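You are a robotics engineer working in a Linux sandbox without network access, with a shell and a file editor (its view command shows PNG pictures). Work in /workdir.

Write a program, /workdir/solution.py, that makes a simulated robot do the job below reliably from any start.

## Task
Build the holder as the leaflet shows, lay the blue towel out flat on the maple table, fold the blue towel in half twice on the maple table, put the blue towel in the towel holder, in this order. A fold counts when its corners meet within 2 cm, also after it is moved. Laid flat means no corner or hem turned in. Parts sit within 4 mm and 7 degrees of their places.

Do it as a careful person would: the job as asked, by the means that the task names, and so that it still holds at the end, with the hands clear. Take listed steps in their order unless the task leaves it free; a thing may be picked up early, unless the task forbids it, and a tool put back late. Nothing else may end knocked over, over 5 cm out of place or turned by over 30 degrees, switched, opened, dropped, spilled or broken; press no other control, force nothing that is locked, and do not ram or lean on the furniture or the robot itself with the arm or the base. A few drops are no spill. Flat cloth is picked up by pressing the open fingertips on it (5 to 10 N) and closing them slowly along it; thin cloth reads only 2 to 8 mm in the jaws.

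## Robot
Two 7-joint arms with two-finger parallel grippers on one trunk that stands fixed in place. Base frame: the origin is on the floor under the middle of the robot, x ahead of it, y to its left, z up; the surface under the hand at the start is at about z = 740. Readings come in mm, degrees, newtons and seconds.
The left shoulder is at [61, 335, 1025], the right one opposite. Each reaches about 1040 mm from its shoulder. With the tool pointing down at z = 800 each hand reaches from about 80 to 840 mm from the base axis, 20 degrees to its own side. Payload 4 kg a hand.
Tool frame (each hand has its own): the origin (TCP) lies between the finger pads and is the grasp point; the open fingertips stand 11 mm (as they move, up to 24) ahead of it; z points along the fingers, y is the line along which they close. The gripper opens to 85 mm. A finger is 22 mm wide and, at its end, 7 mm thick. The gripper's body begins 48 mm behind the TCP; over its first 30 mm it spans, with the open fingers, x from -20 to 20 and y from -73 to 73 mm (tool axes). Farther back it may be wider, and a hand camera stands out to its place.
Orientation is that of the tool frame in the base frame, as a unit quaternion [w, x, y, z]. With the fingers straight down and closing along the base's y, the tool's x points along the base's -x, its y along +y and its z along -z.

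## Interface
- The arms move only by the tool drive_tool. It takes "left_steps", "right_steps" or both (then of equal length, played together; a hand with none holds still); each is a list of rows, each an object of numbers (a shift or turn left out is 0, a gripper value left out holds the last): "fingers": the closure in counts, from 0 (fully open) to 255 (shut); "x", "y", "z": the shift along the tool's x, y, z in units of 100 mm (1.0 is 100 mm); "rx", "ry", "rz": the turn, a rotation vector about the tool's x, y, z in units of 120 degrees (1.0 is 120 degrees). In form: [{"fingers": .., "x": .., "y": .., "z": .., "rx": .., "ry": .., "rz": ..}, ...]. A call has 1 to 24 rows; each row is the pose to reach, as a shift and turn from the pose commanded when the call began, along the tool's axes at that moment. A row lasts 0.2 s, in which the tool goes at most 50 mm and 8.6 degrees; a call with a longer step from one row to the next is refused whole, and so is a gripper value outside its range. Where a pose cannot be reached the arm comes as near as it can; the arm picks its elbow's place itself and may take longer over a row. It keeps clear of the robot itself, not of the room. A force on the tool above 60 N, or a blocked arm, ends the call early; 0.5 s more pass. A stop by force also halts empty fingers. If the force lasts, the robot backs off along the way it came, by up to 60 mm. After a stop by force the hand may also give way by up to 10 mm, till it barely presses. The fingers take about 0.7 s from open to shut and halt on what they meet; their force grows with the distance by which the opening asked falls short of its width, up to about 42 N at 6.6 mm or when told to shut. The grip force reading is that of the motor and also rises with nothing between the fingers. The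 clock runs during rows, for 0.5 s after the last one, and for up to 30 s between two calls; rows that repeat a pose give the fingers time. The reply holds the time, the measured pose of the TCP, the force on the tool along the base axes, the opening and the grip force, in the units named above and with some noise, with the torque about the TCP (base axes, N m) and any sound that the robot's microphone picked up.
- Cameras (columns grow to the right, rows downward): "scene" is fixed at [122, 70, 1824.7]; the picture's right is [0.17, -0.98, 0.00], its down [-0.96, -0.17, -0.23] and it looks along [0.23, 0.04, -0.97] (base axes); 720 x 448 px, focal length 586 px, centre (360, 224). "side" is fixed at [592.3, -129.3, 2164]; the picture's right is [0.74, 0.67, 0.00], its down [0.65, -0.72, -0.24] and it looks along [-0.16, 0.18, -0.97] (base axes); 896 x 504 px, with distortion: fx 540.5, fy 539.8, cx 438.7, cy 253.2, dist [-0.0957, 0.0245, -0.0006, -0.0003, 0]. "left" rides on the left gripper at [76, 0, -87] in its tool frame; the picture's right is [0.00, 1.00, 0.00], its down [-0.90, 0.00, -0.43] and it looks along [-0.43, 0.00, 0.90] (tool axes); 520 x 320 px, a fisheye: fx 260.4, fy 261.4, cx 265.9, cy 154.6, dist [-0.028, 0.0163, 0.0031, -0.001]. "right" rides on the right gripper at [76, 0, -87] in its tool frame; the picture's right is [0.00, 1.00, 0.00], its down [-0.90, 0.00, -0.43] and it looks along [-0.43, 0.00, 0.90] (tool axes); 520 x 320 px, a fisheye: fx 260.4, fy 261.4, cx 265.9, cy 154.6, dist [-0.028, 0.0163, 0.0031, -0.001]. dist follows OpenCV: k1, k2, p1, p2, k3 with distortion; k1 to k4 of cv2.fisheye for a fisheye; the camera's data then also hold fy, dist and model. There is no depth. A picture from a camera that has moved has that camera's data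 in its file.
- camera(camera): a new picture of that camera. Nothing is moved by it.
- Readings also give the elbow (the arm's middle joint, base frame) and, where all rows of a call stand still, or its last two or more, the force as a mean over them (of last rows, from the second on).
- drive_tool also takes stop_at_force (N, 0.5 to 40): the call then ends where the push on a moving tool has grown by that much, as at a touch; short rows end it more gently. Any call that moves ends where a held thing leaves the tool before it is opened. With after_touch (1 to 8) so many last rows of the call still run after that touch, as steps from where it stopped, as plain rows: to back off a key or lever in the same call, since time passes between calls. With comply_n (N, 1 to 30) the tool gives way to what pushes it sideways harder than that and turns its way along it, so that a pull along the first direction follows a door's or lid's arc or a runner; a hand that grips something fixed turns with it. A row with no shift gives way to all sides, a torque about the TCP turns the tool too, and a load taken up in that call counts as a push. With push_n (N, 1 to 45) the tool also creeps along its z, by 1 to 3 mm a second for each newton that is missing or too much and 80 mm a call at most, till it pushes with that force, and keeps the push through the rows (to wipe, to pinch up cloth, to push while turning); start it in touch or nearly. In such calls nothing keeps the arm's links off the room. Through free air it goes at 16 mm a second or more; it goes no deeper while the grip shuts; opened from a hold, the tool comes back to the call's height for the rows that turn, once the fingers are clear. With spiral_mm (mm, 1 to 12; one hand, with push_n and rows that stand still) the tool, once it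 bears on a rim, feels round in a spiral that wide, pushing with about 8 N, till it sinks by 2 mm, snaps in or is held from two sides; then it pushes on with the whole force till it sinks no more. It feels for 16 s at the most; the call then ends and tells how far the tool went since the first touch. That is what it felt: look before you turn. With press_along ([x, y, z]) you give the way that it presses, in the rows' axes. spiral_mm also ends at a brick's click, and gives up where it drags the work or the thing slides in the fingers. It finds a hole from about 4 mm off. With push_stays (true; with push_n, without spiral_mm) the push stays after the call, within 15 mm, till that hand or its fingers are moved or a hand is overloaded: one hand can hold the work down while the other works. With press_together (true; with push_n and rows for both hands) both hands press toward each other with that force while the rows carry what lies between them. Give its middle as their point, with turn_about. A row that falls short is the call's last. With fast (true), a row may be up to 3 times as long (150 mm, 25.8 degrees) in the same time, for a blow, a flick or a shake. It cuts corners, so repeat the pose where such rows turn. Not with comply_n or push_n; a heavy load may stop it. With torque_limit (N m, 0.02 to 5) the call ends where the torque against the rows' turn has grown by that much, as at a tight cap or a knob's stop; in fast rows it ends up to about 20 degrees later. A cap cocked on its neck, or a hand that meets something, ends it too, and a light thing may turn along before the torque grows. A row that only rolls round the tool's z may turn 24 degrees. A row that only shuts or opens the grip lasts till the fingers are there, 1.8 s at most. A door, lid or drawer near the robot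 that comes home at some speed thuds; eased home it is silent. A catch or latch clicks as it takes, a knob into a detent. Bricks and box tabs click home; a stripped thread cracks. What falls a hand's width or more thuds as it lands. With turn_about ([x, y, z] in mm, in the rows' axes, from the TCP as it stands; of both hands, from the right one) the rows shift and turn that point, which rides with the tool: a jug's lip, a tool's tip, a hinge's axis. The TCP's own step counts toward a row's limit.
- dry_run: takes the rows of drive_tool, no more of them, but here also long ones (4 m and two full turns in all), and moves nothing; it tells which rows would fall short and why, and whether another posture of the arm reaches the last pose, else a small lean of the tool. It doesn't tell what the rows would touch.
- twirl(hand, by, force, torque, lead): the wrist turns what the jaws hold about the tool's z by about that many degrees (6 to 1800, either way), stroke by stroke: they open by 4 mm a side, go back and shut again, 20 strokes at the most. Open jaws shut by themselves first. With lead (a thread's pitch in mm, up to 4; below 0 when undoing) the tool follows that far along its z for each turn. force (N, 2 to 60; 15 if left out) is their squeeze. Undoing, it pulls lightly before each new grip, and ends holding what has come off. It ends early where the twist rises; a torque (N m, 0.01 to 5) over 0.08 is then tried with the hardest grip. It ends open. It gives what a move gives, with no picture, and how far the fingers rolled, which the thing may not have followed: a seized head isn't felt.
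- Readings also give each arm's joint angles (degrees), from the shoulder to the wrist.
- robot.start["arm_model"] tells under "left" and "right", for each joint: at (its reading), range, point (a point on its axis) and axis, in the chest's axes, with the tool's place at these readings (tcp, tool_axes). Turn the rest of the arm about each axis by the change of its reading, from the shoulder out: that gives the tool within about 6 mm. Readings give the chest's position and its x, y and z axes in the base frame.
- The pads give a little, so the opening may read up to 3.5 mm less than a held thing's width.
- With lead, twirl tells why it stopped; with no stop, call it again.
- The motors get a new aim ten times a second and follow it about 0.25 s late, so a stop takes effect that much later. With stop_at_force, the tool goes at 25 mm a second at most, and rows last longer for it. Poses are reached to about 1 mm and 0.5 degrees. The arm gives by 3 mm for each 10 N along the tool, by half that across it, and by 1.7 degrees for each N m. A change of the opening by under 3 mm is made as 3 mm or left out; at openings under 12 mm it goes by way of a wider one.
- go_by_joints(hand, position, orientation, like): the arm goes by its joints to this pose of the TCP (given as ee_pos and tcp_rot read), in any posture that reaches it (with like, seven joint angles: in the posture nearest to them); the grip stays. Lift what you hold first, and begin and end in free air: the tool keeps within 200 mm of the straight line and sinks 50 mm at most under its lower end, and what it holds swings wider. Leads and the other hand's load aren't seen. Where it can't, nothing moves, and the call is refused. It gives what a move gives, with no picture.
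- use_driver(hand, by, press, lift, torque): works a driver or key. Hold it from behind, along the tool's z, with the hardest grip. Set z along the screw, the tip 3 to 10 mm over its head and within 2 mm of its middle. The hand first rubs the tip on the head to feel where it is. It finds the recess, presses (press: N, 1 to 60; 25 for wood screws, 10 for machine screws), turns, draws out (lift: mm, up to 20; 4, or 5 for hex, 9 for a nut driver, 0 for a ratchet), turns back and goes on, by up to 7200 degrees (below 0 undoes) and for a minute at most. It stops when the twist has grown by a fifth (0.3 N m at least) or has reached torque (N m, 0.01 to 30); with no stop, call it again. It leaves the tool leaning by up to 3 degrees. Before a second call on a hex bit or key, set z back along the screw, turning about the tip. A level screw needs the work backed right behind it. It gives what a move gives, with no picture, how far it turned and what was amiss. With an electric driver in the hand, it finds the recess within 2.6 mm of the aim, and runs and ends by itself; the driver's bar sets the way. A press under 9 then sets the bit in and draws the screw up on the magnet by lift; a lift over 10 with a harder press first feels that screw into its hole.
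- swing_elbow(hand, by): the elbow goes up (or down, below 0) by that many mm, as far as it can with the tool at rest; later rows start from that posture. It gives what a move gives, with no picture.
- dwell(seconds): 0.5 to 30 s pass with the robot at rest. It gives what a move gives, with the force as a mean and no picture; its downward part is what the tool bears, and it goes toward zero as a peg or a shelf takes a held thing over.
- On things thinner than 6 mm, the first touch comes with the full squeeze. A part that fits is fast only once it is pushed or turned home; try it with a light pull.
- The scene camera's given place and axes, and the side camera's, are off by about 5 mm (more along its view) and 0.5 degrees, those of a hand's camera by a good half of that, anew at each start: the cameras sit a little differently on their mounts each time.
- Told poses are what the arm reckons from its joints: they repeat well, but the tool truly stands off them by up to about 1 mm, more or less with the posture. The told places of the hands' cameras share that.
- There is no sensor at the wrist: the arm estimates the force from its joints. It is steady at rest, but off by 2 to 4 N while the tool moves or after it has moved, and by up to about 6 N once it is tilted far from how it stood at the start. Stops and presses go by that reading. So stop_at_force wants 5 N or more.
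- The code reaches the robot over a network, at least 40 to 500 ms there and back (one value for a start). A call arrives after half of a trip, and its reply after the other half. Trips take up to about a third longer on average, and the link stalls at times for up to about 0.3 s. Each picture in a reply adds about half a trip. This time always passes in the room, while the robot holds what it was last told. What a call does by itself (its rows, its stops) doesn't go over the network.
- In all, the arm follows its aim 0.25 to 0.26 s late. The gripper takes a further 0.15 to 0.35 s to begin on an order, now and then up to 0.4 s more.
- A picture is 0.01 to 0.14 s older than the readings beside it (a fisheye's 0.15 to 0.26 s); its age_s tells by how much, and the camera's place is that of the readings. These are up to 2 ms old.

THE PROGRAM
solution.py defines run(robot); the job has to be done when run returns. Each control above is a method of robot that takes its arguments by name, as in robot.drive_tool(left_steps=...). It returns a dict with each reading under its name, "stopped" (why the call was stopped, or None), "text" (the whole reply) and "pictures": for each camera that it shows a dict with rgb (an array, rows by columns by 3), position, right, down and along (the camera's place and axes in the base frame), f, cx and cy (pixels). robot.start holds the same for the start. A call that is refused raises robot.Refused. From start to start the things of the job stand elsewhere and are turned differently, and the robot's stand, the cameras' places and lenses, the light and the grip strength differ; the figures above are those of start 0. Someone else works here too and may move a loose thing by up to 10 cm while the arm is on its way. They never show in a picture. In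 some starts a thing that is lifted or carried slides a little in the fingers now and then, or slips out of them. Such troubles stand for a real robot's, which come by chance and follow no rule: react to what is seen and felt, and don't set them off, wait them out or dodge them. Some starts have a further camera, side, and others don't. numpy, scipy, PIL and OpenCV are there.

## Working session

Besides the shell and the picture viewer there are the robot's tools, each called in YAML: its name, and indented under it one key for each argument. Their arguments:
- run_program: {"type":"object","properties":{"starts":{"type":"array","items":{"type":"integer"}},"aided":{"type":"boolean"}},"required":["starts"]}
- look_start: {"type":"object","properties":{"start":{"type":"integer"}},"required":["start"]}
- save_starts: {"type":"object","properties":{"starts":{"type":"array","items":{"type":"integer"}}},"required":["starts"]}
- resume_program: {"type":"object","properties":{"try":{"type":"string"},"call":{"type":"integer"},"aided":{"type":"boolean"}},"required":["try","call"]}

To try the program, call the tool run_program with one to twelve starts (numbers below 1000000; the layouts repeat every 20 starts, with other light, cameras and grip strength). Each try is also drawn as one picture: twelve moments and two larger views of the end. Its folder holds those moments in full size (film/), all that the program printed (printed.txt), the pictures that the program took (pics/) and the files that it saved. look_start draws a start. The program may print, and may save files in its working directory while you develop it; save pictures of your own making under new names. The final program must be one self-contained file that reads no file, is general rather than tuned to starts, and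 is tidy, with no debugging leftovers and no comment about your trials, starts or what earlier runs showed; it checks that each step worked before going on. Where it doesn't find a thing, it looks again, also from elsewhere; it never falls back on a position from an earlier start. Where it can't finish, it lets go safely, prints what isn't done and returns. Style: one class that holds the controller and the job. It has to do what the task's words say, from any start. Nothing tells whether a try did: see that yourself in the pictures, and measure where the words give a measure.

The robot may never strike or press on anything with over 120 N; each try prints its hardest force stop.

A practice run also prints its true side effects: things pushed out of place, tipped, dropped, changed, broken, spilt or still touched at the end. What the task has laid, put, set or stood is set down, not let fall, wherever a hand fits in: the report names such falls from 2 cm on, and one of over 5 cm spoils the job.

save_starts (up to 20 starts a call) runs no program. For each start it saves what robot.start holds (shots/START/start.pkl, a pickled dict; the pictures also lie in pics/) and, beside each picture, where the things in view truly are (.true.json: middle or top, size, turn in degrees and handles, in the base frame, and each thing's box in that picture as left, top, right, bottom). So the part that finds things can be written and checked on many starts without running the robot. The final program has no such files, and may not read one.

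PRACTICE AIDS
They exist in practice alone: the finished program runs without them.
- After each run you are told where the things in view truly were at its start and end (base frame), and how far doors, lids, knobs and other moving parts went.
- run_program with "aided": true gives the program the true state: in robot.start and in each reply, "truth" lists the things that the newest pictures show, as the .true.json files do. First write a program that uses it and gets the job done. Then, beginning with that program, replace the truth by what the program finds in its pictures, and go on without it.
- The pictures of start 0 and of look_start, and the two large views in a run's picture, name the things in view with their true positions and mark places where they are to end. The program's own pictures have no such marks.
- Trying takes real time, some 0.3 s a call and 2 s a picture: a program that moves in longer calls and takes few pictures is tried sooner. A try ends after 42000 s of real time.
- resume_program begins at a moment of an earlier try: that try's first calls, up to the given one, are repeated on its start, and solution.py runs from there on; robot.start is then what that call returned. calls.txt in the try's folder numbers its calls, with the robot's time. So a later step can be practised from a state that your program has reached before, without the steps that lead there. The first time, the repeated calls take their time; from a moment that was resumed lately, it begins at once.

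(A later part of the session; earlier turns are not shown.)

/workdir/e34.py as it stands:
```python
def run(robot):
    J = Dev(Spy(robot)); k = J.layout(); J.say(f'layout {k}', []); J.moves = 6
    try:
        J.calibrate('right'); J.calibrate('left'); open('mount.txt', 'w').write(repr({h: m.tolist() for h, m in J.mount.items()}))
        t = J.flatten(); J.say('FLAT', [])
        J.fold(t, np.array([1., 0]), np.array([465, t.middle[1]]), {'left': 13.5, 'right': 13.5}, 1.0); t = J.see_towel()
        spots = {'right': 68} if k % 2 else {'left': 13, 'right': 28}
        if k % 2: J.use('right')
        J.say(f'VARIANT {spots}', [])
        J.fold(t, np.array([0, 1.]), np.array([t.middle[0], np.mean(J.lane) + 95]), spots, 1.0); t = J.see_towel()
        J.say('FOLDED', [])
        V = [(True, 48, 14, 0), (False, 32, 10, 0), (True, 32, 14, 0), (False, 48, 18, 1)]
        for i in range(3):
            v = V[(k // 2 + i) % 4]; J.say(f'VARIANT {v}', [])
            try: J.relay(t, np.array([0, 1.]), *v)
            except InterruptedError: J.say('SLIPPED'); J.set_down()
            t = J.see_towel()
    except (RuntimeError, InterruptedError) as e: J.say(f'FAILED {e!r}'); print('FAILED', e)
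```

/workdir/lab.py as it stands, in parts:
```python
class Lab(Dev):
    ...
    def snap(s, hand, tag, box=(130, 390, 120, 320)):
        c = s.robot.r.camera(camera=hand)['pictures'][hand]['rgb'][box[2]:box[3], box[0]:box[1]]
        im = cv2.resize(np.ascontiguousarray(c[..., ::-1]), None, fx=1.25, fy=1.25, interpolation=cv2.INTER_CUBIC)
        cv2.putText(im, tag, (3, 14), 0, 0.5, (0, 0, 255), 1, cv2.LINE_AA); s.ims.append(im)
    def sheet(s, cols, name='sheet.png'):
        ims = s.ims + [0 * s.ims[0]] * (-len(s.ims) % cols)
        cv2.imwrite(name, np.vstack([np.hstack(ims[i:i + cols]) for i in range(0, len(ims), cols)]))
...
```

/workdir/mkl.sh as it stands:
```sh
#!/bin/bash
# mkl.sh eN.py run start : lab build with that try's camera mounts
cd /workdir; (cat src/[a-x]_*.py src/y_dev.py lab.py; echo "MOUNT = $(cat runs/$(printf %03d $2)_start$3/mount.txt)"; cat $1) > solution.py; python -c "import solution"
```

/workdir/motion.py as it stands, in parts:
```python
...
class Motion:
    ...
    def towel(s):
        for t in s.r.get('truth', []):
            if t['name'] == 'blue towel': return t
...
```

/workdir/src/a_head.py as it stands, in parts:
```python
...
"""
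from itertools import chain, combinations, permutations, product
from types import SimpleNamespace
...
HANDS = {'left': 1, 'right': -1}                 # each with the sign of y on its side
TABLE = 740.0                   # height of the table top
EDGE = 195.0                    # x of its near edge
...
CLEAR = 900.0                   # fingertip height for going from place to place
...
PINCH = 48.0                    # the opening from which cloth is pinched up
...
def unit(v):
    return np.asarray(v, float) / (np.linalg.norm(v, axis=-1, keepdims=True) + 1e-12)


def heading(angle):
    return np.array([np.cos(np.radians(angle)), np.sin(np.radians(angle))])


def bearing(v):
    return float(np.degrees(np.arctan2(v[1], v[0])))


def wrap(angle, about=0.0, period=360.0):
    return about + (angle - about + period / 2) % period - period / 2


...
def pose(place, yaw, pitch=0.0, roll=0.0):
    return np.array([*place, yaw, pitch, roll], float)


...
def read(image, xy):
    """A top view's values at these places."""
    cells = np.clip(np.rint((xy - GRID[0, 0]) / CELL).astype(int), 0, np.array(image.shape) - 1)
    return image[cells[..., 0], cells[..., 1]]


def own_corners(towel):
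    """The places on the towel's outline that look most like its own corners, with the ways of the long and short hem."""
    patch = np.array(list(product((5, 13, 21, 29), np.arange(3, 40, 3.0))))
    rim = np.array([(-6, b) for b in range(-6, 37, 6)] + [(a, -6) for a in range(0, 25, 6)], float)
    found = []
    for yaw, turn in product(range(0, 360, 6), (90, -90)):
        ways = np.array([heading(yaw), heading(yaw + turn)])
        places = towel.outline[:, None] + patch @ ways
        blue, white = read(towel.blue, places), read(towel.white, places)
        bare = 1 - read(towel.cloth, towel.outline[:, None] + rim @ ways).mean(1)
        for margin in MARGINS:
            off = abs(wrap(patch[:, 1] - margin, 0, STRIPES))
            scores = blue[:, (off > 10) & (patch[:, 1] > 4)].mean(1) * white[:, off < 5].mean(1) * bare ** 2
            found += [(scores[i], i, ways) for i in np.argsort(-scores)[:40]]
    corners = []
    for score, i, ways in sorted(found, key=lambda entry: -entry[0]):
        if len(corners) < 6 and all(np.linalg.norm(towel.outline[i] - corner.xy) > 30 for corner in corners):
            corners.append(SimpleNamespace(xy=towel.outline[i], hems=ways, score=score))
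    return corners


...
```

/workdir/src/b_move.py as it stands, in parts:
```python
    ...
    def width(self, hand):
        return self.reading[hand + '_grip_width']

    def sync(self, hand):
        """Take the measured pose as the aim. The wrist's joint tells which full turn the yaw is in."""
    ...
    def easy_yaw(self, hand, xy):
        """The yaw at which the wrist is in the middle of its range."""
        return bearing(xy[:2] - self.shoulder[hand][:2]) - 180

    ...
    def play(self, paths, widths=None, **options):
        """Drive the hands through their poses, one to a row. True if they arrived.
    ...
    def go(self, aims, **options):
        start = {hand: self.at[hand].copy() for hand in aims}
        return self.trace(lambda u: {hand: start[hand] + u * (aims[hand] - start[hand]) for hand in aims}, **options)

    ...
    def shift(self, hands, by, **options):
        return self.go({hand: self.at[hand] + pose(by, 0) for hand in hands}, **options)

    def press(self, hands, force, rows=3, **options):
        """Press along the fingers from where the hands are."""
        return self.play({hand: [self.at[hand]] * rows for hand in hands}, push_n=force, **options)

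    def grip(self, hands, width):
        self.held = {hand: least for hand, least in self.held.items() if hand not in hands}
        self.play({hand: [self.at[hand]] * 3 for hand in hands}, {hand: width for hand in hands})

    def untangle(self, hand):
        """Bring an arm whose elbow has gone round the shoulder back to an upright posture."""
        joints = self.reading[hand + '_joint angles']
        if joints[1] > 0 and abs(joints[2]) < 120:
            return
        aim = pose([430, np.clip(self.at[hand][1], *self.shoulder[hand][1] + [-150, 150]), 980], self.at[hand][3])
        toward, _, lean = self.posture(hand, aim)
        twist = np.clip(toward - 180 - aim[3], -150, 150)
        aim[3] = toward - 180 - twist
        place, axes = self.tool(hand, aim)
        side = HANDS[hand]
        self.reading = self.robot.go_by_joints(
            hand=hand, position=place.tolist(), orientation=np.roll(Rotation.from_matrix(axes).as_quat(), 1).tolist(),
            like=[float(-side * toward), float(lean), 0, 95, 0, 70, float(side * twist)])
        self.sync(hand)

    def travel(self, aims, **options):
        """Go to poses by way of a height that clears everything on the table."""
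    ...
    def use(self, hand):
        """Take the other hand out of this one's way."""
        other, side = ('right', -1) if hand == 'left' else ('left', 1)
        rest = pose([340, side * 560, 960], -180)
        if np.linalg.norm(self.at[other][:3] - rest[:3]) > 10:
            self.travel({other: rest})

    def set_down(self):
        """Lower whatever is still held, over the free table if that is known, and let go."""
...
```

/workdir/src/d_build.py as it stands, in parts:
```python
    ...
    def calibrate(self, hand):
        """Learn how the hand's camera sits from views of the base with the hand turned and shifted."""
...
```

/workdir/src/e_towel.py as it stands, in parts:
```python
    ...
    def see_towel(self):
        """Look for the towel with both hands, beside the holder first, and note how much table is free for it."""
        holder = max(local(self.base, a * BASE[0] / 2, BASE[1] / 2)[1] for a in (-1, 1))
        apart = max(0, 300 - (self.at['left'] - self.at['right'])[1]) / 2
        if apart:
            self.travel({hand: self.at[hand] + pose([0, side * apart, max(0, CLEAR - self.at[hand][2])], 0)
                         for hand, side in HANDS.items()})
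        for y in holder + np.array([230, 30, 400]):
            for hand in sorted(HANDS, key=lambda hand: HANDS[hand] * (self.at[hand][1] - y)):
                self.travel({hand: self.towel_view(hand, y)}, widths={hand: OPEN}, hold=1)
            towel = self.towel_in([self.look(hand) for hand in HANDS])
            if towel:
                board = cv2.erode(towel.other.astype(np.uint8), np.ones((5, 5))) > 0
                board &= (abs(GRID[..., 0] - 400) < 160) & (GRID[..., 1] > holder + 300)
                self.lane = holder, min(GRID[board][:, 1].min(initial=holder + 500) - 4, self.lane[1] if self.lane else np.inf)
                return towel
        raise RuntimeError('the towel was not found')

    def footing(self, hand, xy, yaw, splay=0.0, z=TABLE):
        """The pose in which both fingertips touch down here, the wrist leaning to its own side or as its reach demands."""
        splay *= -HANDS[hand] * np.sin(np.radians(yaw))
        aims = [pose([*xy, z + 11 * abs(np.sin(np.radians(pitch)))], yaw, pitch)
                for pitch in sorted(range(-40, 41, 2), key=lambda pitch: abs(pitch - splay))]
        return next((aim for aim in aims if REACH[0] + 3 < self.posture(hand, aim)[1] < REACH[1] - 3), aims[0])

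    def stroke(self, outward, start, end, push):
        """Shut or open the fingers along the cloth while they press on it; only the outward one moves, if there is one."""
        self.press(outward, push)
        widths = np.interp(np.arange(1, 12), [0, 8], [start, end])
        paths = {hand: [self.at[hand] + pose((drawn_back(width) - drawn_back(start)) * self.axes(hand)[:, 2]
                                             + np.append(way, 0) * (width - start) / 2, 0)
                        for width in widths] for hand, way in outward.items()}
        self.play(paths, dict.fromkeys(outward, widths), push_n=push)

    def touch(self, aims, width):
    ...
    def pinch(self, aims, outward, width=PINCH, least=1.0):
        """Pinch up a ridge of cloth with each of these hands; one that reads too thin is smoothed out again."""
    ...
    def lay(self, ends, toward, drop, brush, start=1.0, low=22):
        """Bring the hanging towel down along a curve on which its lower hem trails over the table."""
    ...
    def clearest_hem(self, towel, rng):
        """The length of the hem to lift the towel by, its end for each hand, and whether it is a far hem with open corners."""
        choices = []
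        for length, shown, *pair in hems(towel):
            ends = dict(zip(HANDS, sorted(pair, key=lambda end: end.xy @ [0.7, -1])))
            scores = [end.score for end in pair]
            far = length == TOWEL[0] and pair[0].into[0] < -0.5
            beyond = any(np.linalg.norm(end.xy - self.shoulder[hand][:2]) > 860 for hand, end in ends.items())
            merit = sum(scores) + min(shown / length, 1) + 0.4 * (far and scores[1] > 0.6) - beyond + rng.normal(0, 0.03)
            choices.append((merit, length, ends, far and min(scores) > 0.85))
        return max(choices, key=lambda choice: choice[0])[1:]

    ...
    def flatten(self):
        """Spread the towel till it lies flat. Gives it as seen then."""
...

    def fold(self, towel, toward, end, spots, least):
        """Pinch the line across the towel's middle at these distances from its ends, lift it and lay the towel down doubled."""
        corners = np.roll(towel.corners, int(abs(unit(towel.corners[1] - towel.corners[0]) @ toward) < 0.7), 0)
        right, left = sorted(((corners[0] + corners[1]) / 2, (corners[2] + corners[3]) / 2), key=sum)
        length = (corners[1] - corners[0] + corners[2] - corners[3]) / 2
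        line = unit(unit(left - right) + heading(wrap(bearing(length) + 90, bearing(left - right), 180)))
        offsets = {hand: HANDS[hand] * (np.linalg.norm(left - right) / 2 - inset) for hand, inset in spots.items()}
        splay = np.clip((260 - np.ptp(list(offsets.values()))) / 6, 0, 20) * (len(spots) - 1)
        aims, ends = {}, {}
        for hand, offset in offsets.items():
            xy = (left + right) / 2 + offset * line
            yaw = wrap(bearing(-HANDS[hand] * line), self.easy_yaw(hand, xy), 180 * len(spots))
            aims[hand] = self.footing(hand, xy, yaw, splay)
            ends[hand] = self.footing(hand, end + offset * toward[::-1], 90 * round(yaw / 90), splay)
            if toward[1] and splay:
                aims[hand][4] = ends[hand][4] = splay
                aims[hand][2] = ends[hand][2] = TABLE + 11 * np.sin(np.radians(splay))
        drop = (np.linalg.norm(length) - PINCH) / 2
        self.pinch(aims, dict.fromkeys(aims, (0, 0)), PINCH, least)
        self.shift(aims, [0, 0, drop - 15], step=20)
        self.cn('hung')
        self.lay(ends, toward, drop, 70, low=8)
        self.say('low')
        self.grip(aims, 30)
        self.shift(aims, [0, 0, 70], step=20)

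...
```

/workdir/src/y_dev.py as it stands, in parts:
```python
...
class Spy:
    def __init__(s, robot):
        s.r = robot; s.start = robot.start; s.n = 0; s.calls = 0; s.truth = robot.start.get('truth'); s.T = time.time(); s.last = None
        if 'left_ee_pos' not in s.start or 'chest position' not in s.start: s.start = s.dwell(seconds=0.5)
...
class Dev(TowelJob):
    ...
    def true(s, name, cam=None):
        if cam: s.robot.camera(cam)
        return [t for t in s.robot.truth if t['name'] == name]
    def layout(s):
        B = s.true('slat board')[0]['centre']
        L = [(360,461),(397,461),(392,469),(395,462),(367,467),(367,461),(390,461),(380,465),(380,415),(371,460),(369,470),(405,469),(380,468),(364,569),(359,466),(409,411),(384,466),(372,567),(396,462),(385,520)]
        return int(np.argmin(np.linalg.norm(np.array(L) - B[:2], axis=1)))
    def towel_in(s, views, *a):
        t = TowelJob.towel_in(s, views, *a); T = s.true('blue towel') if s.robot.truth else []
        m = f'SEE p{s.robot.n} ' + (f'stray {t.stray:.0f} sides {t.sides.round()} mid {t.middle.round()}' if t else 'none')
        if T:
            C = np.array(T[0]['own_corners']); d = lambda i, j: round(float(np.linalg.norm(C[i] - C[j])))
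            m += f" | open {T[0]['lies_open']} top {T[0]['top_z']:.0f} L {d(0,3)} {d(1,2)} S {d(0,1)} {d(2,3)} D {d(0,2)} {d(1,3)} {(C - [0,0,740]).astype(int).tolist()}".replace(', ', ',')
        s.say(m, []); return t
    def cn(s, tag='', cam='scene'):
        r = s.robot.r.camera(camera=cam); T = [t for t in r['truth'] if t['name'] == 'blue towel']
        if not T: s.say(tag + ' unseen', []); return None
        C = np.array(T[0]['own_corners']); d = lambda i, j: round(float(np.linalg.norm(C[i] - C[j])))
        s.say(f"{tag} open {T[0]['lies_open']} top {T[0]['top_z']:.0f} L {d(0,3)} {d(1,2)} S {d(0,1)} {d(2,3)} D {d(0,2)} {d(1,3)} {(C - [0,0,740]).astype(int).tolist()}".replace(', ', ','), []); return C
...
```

View /workdir/v/a.png

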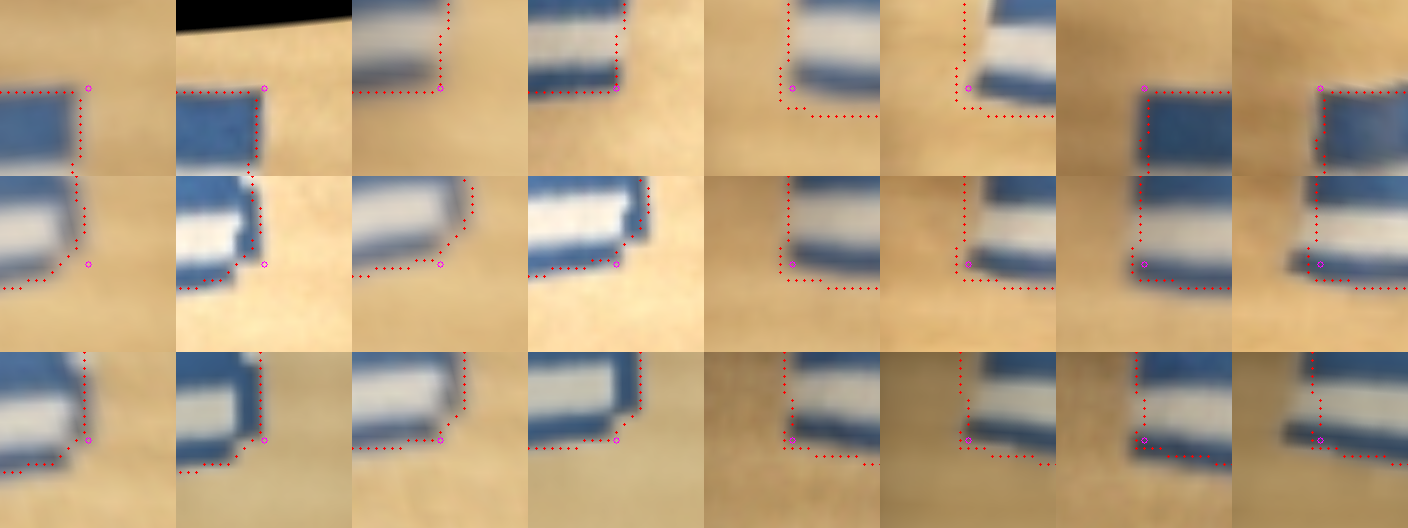

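```bash
cd /workdir; python - <<'E'
s=open('src/e_towel.py').read()
s=s.replace("""        if apart:
            self.travel({hand: self.at[hand] + pose([0, side * apart, max(0, CLEAR - self.at[hand][2])], 0)
                         for hand, side in HANDS.items()})
""","""        for aside in (0, apart) if apart else ():
            self.go({hand: self.at[hand] + pose([0, side * aside, max(0, CLEAR - self.at[hand][2])], 0)
                     for hand, side in HANDS.items()})
""")
s=s.replace("""            beyond = any(np.linalg.norm(end.xy - self.shoulder[hand][:2]) > 860 for hand, end in ends.items())
""","""            beyond = 2 * any(np.linalg.norm(end.xy - self.shoulder[hand][:2]) > 860 or end.xy[0] < EDGE + 5
                             for hand, end in ends.items())
""")
s=s.replace("""        self.play(paths, dict.fromkeys(outward, widths), push_n=push)
""","""        if not self.play(paths, dict.fromkeys(outward, widths), push_n=push):
            self.grip(outward, end)
""")
a=s.index("    def fold(self")
s=s[:a]+'''    def fold(self, towel, toward, end, splay, shift, insets, least):
        """Pinch the line across the towel's middle at both its ends, lift it and lay the towel down doubled."""
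        corners = np.roll(towel.corners, int(abs(unit(towel.corners[1] - towel.corners[0]) @ toward) < 0.7), 0)
        right, left = sorted(((corners[0] + corners[1]) / 2, (corners[2] + corners[3]) / 2), key=sum)
        length = (corners[1] - corners[0] + corners[2] - corners[3]) / 2
        line = unit(unit(left - right) + heading(wrap(bearing(length) + 90, bearing(left - right), 180)))
        middle, z = (left + right) / 2 - shift * toward, TABLE + 11 * np.sin(np.radians(splay))
        spans = (towel.outline - middle)[abs((towel.outline - middle) @ unit(length)) < PINCH / 2 + 8] @ line
        aims, ends = {}, {}
        for hand, side in HANDS.items():
            offset = np.mean(spans[side * spans > 0]) - side * (insets[hand] + 11 * np.cos(np.radians(splay)))
            xy = middle + offset * line
            yaw = wrap(bearing(-side * line), self.easy_yaw(hand, xy))
            aims[hand] = pose([*xy, z], yaw, splay)
            ends[hand] = pose([*(end + offset * abs(toward[::-1])), z], 90 * round(yaw / 90), splay)
        drop = (np.linalg.norm(length) - PINCH) / 2
        self.pinch(aims, dict.fromkeys(aims, (0, 0)), PINCH, least)
        self.shift(aims, [0, 0, drop - 15], step=20)
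        self.cn('hung')
        self.lay(ends, toward, drop, 70, low=8)
        self.say('low')
        self.grip(aims, 30)
        self.shift(aims, [0, 0, 70], step=20)

    def relay(self, towel, outward, width, gap):
        hand = 'right'
        edge = max((towel.corners + np.roll(towel.corners, -1, 0)) / 2, key=lambda middle: middle @ outward)
        way = unit(edge - towel.middle)
        xy = edge + (gap - width / 2) * way; drop = 195 - (width - gap) / 2 - 8
        yaw = wrap(bearing(way) + 90, self.easy_yaw(hand, xy), 180)
        end = self.footing(hand, np.array([400, np.mean(self.lane) + 85]), 90 * round(yaw / 90))
        self.use(hand)
        self.pinch({hand: self.footing(hand, xy, yaw)}, {hand: (0, 0)}, width)
        self.shift([hand], [0, 0, drop + 20], step=20)
        self.cn('hung')
        self.lay({hand: end}, outward, drop, 45, low=10)
        self.say('w', [hand])
        self.grip([hand], 30)
        self.shift([hand], [0, 0, 70], step=20)
'''
open('src/e_towel.py','w').write(s)
s=open('src/b_move.py').read()
s=s.replace("""        self.reading = self.robot.go_by_joints(
            hand=hand, position=place.tolist(), orientation=np.roll(Rotation.from_matrix(axes).as_quat(), 1).tolist(),
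            like=[float(-side * toward), float(lean), 0, 95, 0, 70, float(side * twist)])
        self.sync(hand)
""","""        with suppress(self.robot.Refused):
            self.reading = self.robot.go_by_joints(
                hand=hand, position=place.tolist(), orientation=np.roll(Rotation.from_matrix(axes).as_quat(), 1).tolist(),
                like=[float(-side * toward), float(lean), 0, 95, 0, 70, float(side * twist)])
            self.sync(hand)
""")
open('src/b_move.py','w').write(s)
s=open('src/a_head.py').read()
s=s.replace("from itertools import","from contextlib import suppress\nfrom itertools import")
open('src/a_head.py','w').write(s)
s=open('src/y_dev.py').read()
s=s.replace("s.r = robot; s.start","s.r = robot; s.Refused = robot.Refused; s.start")
open('src/y_dev.py','w').write(s)
E
cat >> lab.py <<'E'
    shots = False
    def say(s, tag, hs=HANDS):
        Dev.say(s, tag, hs)
        if s.shots and tag in ('closed', 'pinched'):
            for h in s.shots: s.snap(h, f'{tag} {h} {s.width(h)}')
    def stroke(s, outward, start, end, push):
        if s.shots and end == 0:
            s.press(outward, push)
            for h in s.shots: s.snap(h, f'touch {h}')
        Dev.stroke(s, outward, start, end, push)
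E
cat > e38.py <<'E'
def run(robot):
    J = Lab(Spy(robot)); k = J.layout(); J.say(f'layout {k}', []); J.moves = 8
    try:
        J.calibrate('right'); J.calibrate('left'); open('mount.txt', 'w').write(repr({h: m.tolist() for h, m in J.mount.items()}))
        for cycle in range(2):
            t = J.flatten(); J.say('FLAT', [])
            J.fold(t, np.array([-1., 0]), np.array([330, t.middle[1]]), 6, 10, {'left': 3, 'right': 3}, 1.0); t = J.see_towel()
            splay = (16, 24)[(k + cycle) % 2]; J.say(f'VARIANT {splay}', []); J.shots = HANDS
            try:
                J.fold(t, np.array([0, 1.]), np.array([t.middle[0], np.mean(J.lane) + 95]), splay, 3, {'left': 2, 'right': 5}, 1.0); t = J.see_towel()
                J.say('FOLDED', []); J.shots = ['right']
                for v in [(34, 5), (44, 5)][::(-1) ** (k // 2)]:
                    C = np.array(J.true('blue towel')[0]['own_corners'])
                    if np.linalg.norm(C[:, None] - C, axis=2).max() > 32: break
                    J.say(f'VARIANT {v}', []); J.relay(t, np.array([0, 1.]), *v); t = J.see_towel()
            except InterruptedError: J.say('SLIPPED'); J.set_down()
            J.shots = False; J.sheet(6, f'sheet{cycle}.png'); J.ims.clear()
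    except (RuntimeError, InterruptedError) as e: J.say(f'FAILED {e!r}'); print('FAILED', e)
E
./mkl.sh e38.py 48 128; python mock.py 2 | tail -5; grep -E "closed|low" /tmp/mock/say.txt | tail -12 | cut -c1-150
```

```text
2 t 188 calls 85 pics 39
low #56 t98(6)  l: [513.5 243.4 748.9] F[0, 0, 0] w2.5 r: [281.3 243.4 748.9] F[0, 0, 0] w2.5
closed #70 t122(6)  l: [340. 560. 960.] F[0, 0, 0] w85.0 r: [396.5 320.9 742. ] F[0, 0, 0] w2.5
closed #90 t162(7)  l: [340. 560. 960.] F[0, 0, 0] w85.0 r: [396.2 317.  742. ] F[0, 0, 0] w2.5
closed #110 t201(8)  l: [340. 560. 960.] F[0, 0, 0] w85.0 r: [395.2 289.  742. ] F[0, 0, 0] w2.5
closed #33 t50(6)  l: [406.1 316.5 742. ] F[0, 0, 0] w2.5 r: [393.8 -45.5 742. ] F[0, 0, 0] w2.5
low #38 t61(6)  l: [330.  316.7 749.1] F[0, 0, 0] w2.5 r: [330.  -45.5 749.1] F[0, 0, 0] w2.5
closed #52 t87(7)  l: [513.8 128.7 742. ] F[0, 0, 0] w2.5 r: [268.6 137.1 742. ] F[0, 0, 0] w2.5
low #57 t99(8)  l: [513.8 243.4 751. ] F[0, 0, 0] w2.5 r: [268.4 243.4 751. ] F[0, 0, 0] w2.5
closed #76 t126(10)  l: [406.1 316.5 742. ] F[0, 0, 0] w2.5 r: [393.8 -45.5 742. ] F[0, 0, 0] w2.5
low #81 t137(10)  l: [330.  316.7 749.1] F[0, 0, 0] w2.5 r: [330.  -45.5 749.1] F[0, 0, 0] w2.5
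closed #95 t163(11)  l: [514.4 128.7 742. ] F[0, 0, 0] w2.5 r: [268.1 137.1 742. ] F[0, 0, 0] w2.5
low #100 t175(12)  l: [514.4 243.4 752.5] F[0, 0, 0] w2.5 r: [267.9 243.4 752.5] F[0, 0, 0] w2.5
```

```bash
cd /workdir; ls; wc -l src/*.py solution.py e38.py; ls runs | tail -20
```

```text
base.py
c1.py
cloth0.py
cloth1.py
e1.py
e10.py
e11.py
e12.py
e13.py
e14.py
e15.py
e16.py
e17.py
e18.py
e19.py
e2.py
e20.py
e21.py
e22.py
e23.py
e24.py
e25.py
e26.py
e27.py
e28.py
e29.py
e3.py
e30.py
e31.py
e32.py
e33.py
e34.py
e35.py
e36.py
e37.py
e38.py
e4.py
e5.py
e6.py
e7.py
e8.py
e9.py
f2.py
jl.py
lab.py
lg.py
lib0.py
m1.py
m2.py
mk.sh
mkl.sh
mock.py
mont.py
motion.py
old
pics
runs
shots
solution.py
src
start0
sv.sh
t1.py
t10.py
t11.py
t12.py
t13.py
t14.py
t15.py
t16.py
t17.py
t18.py
t19.py
t2.py
t20.py
t21.py
t3.py
t4.py
t5.py
t6.py
t7.py
t8.py
t9.py
tc.py
tk.py
ts.sh
tv.py
tw.py
tz.py
v
vt.py
   312 src/a_head.py
   216 src/b_move.py
   146 src/c_see.py
   290 src/d_build.py
   207 src/e_towel.py
    56 src/y_dev.py
  1288 solution.py
    18 e38.py
  2533 total
047_start123
047_start124
047_start125
047_start126
047_start127
048_start128
048_start129
048_start130
048_start131
048_start132
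048_start133
048_start134
048_start135
048_start136
048_start137
048_start138
048_start139
049_start128
050_start128
051_start128
```

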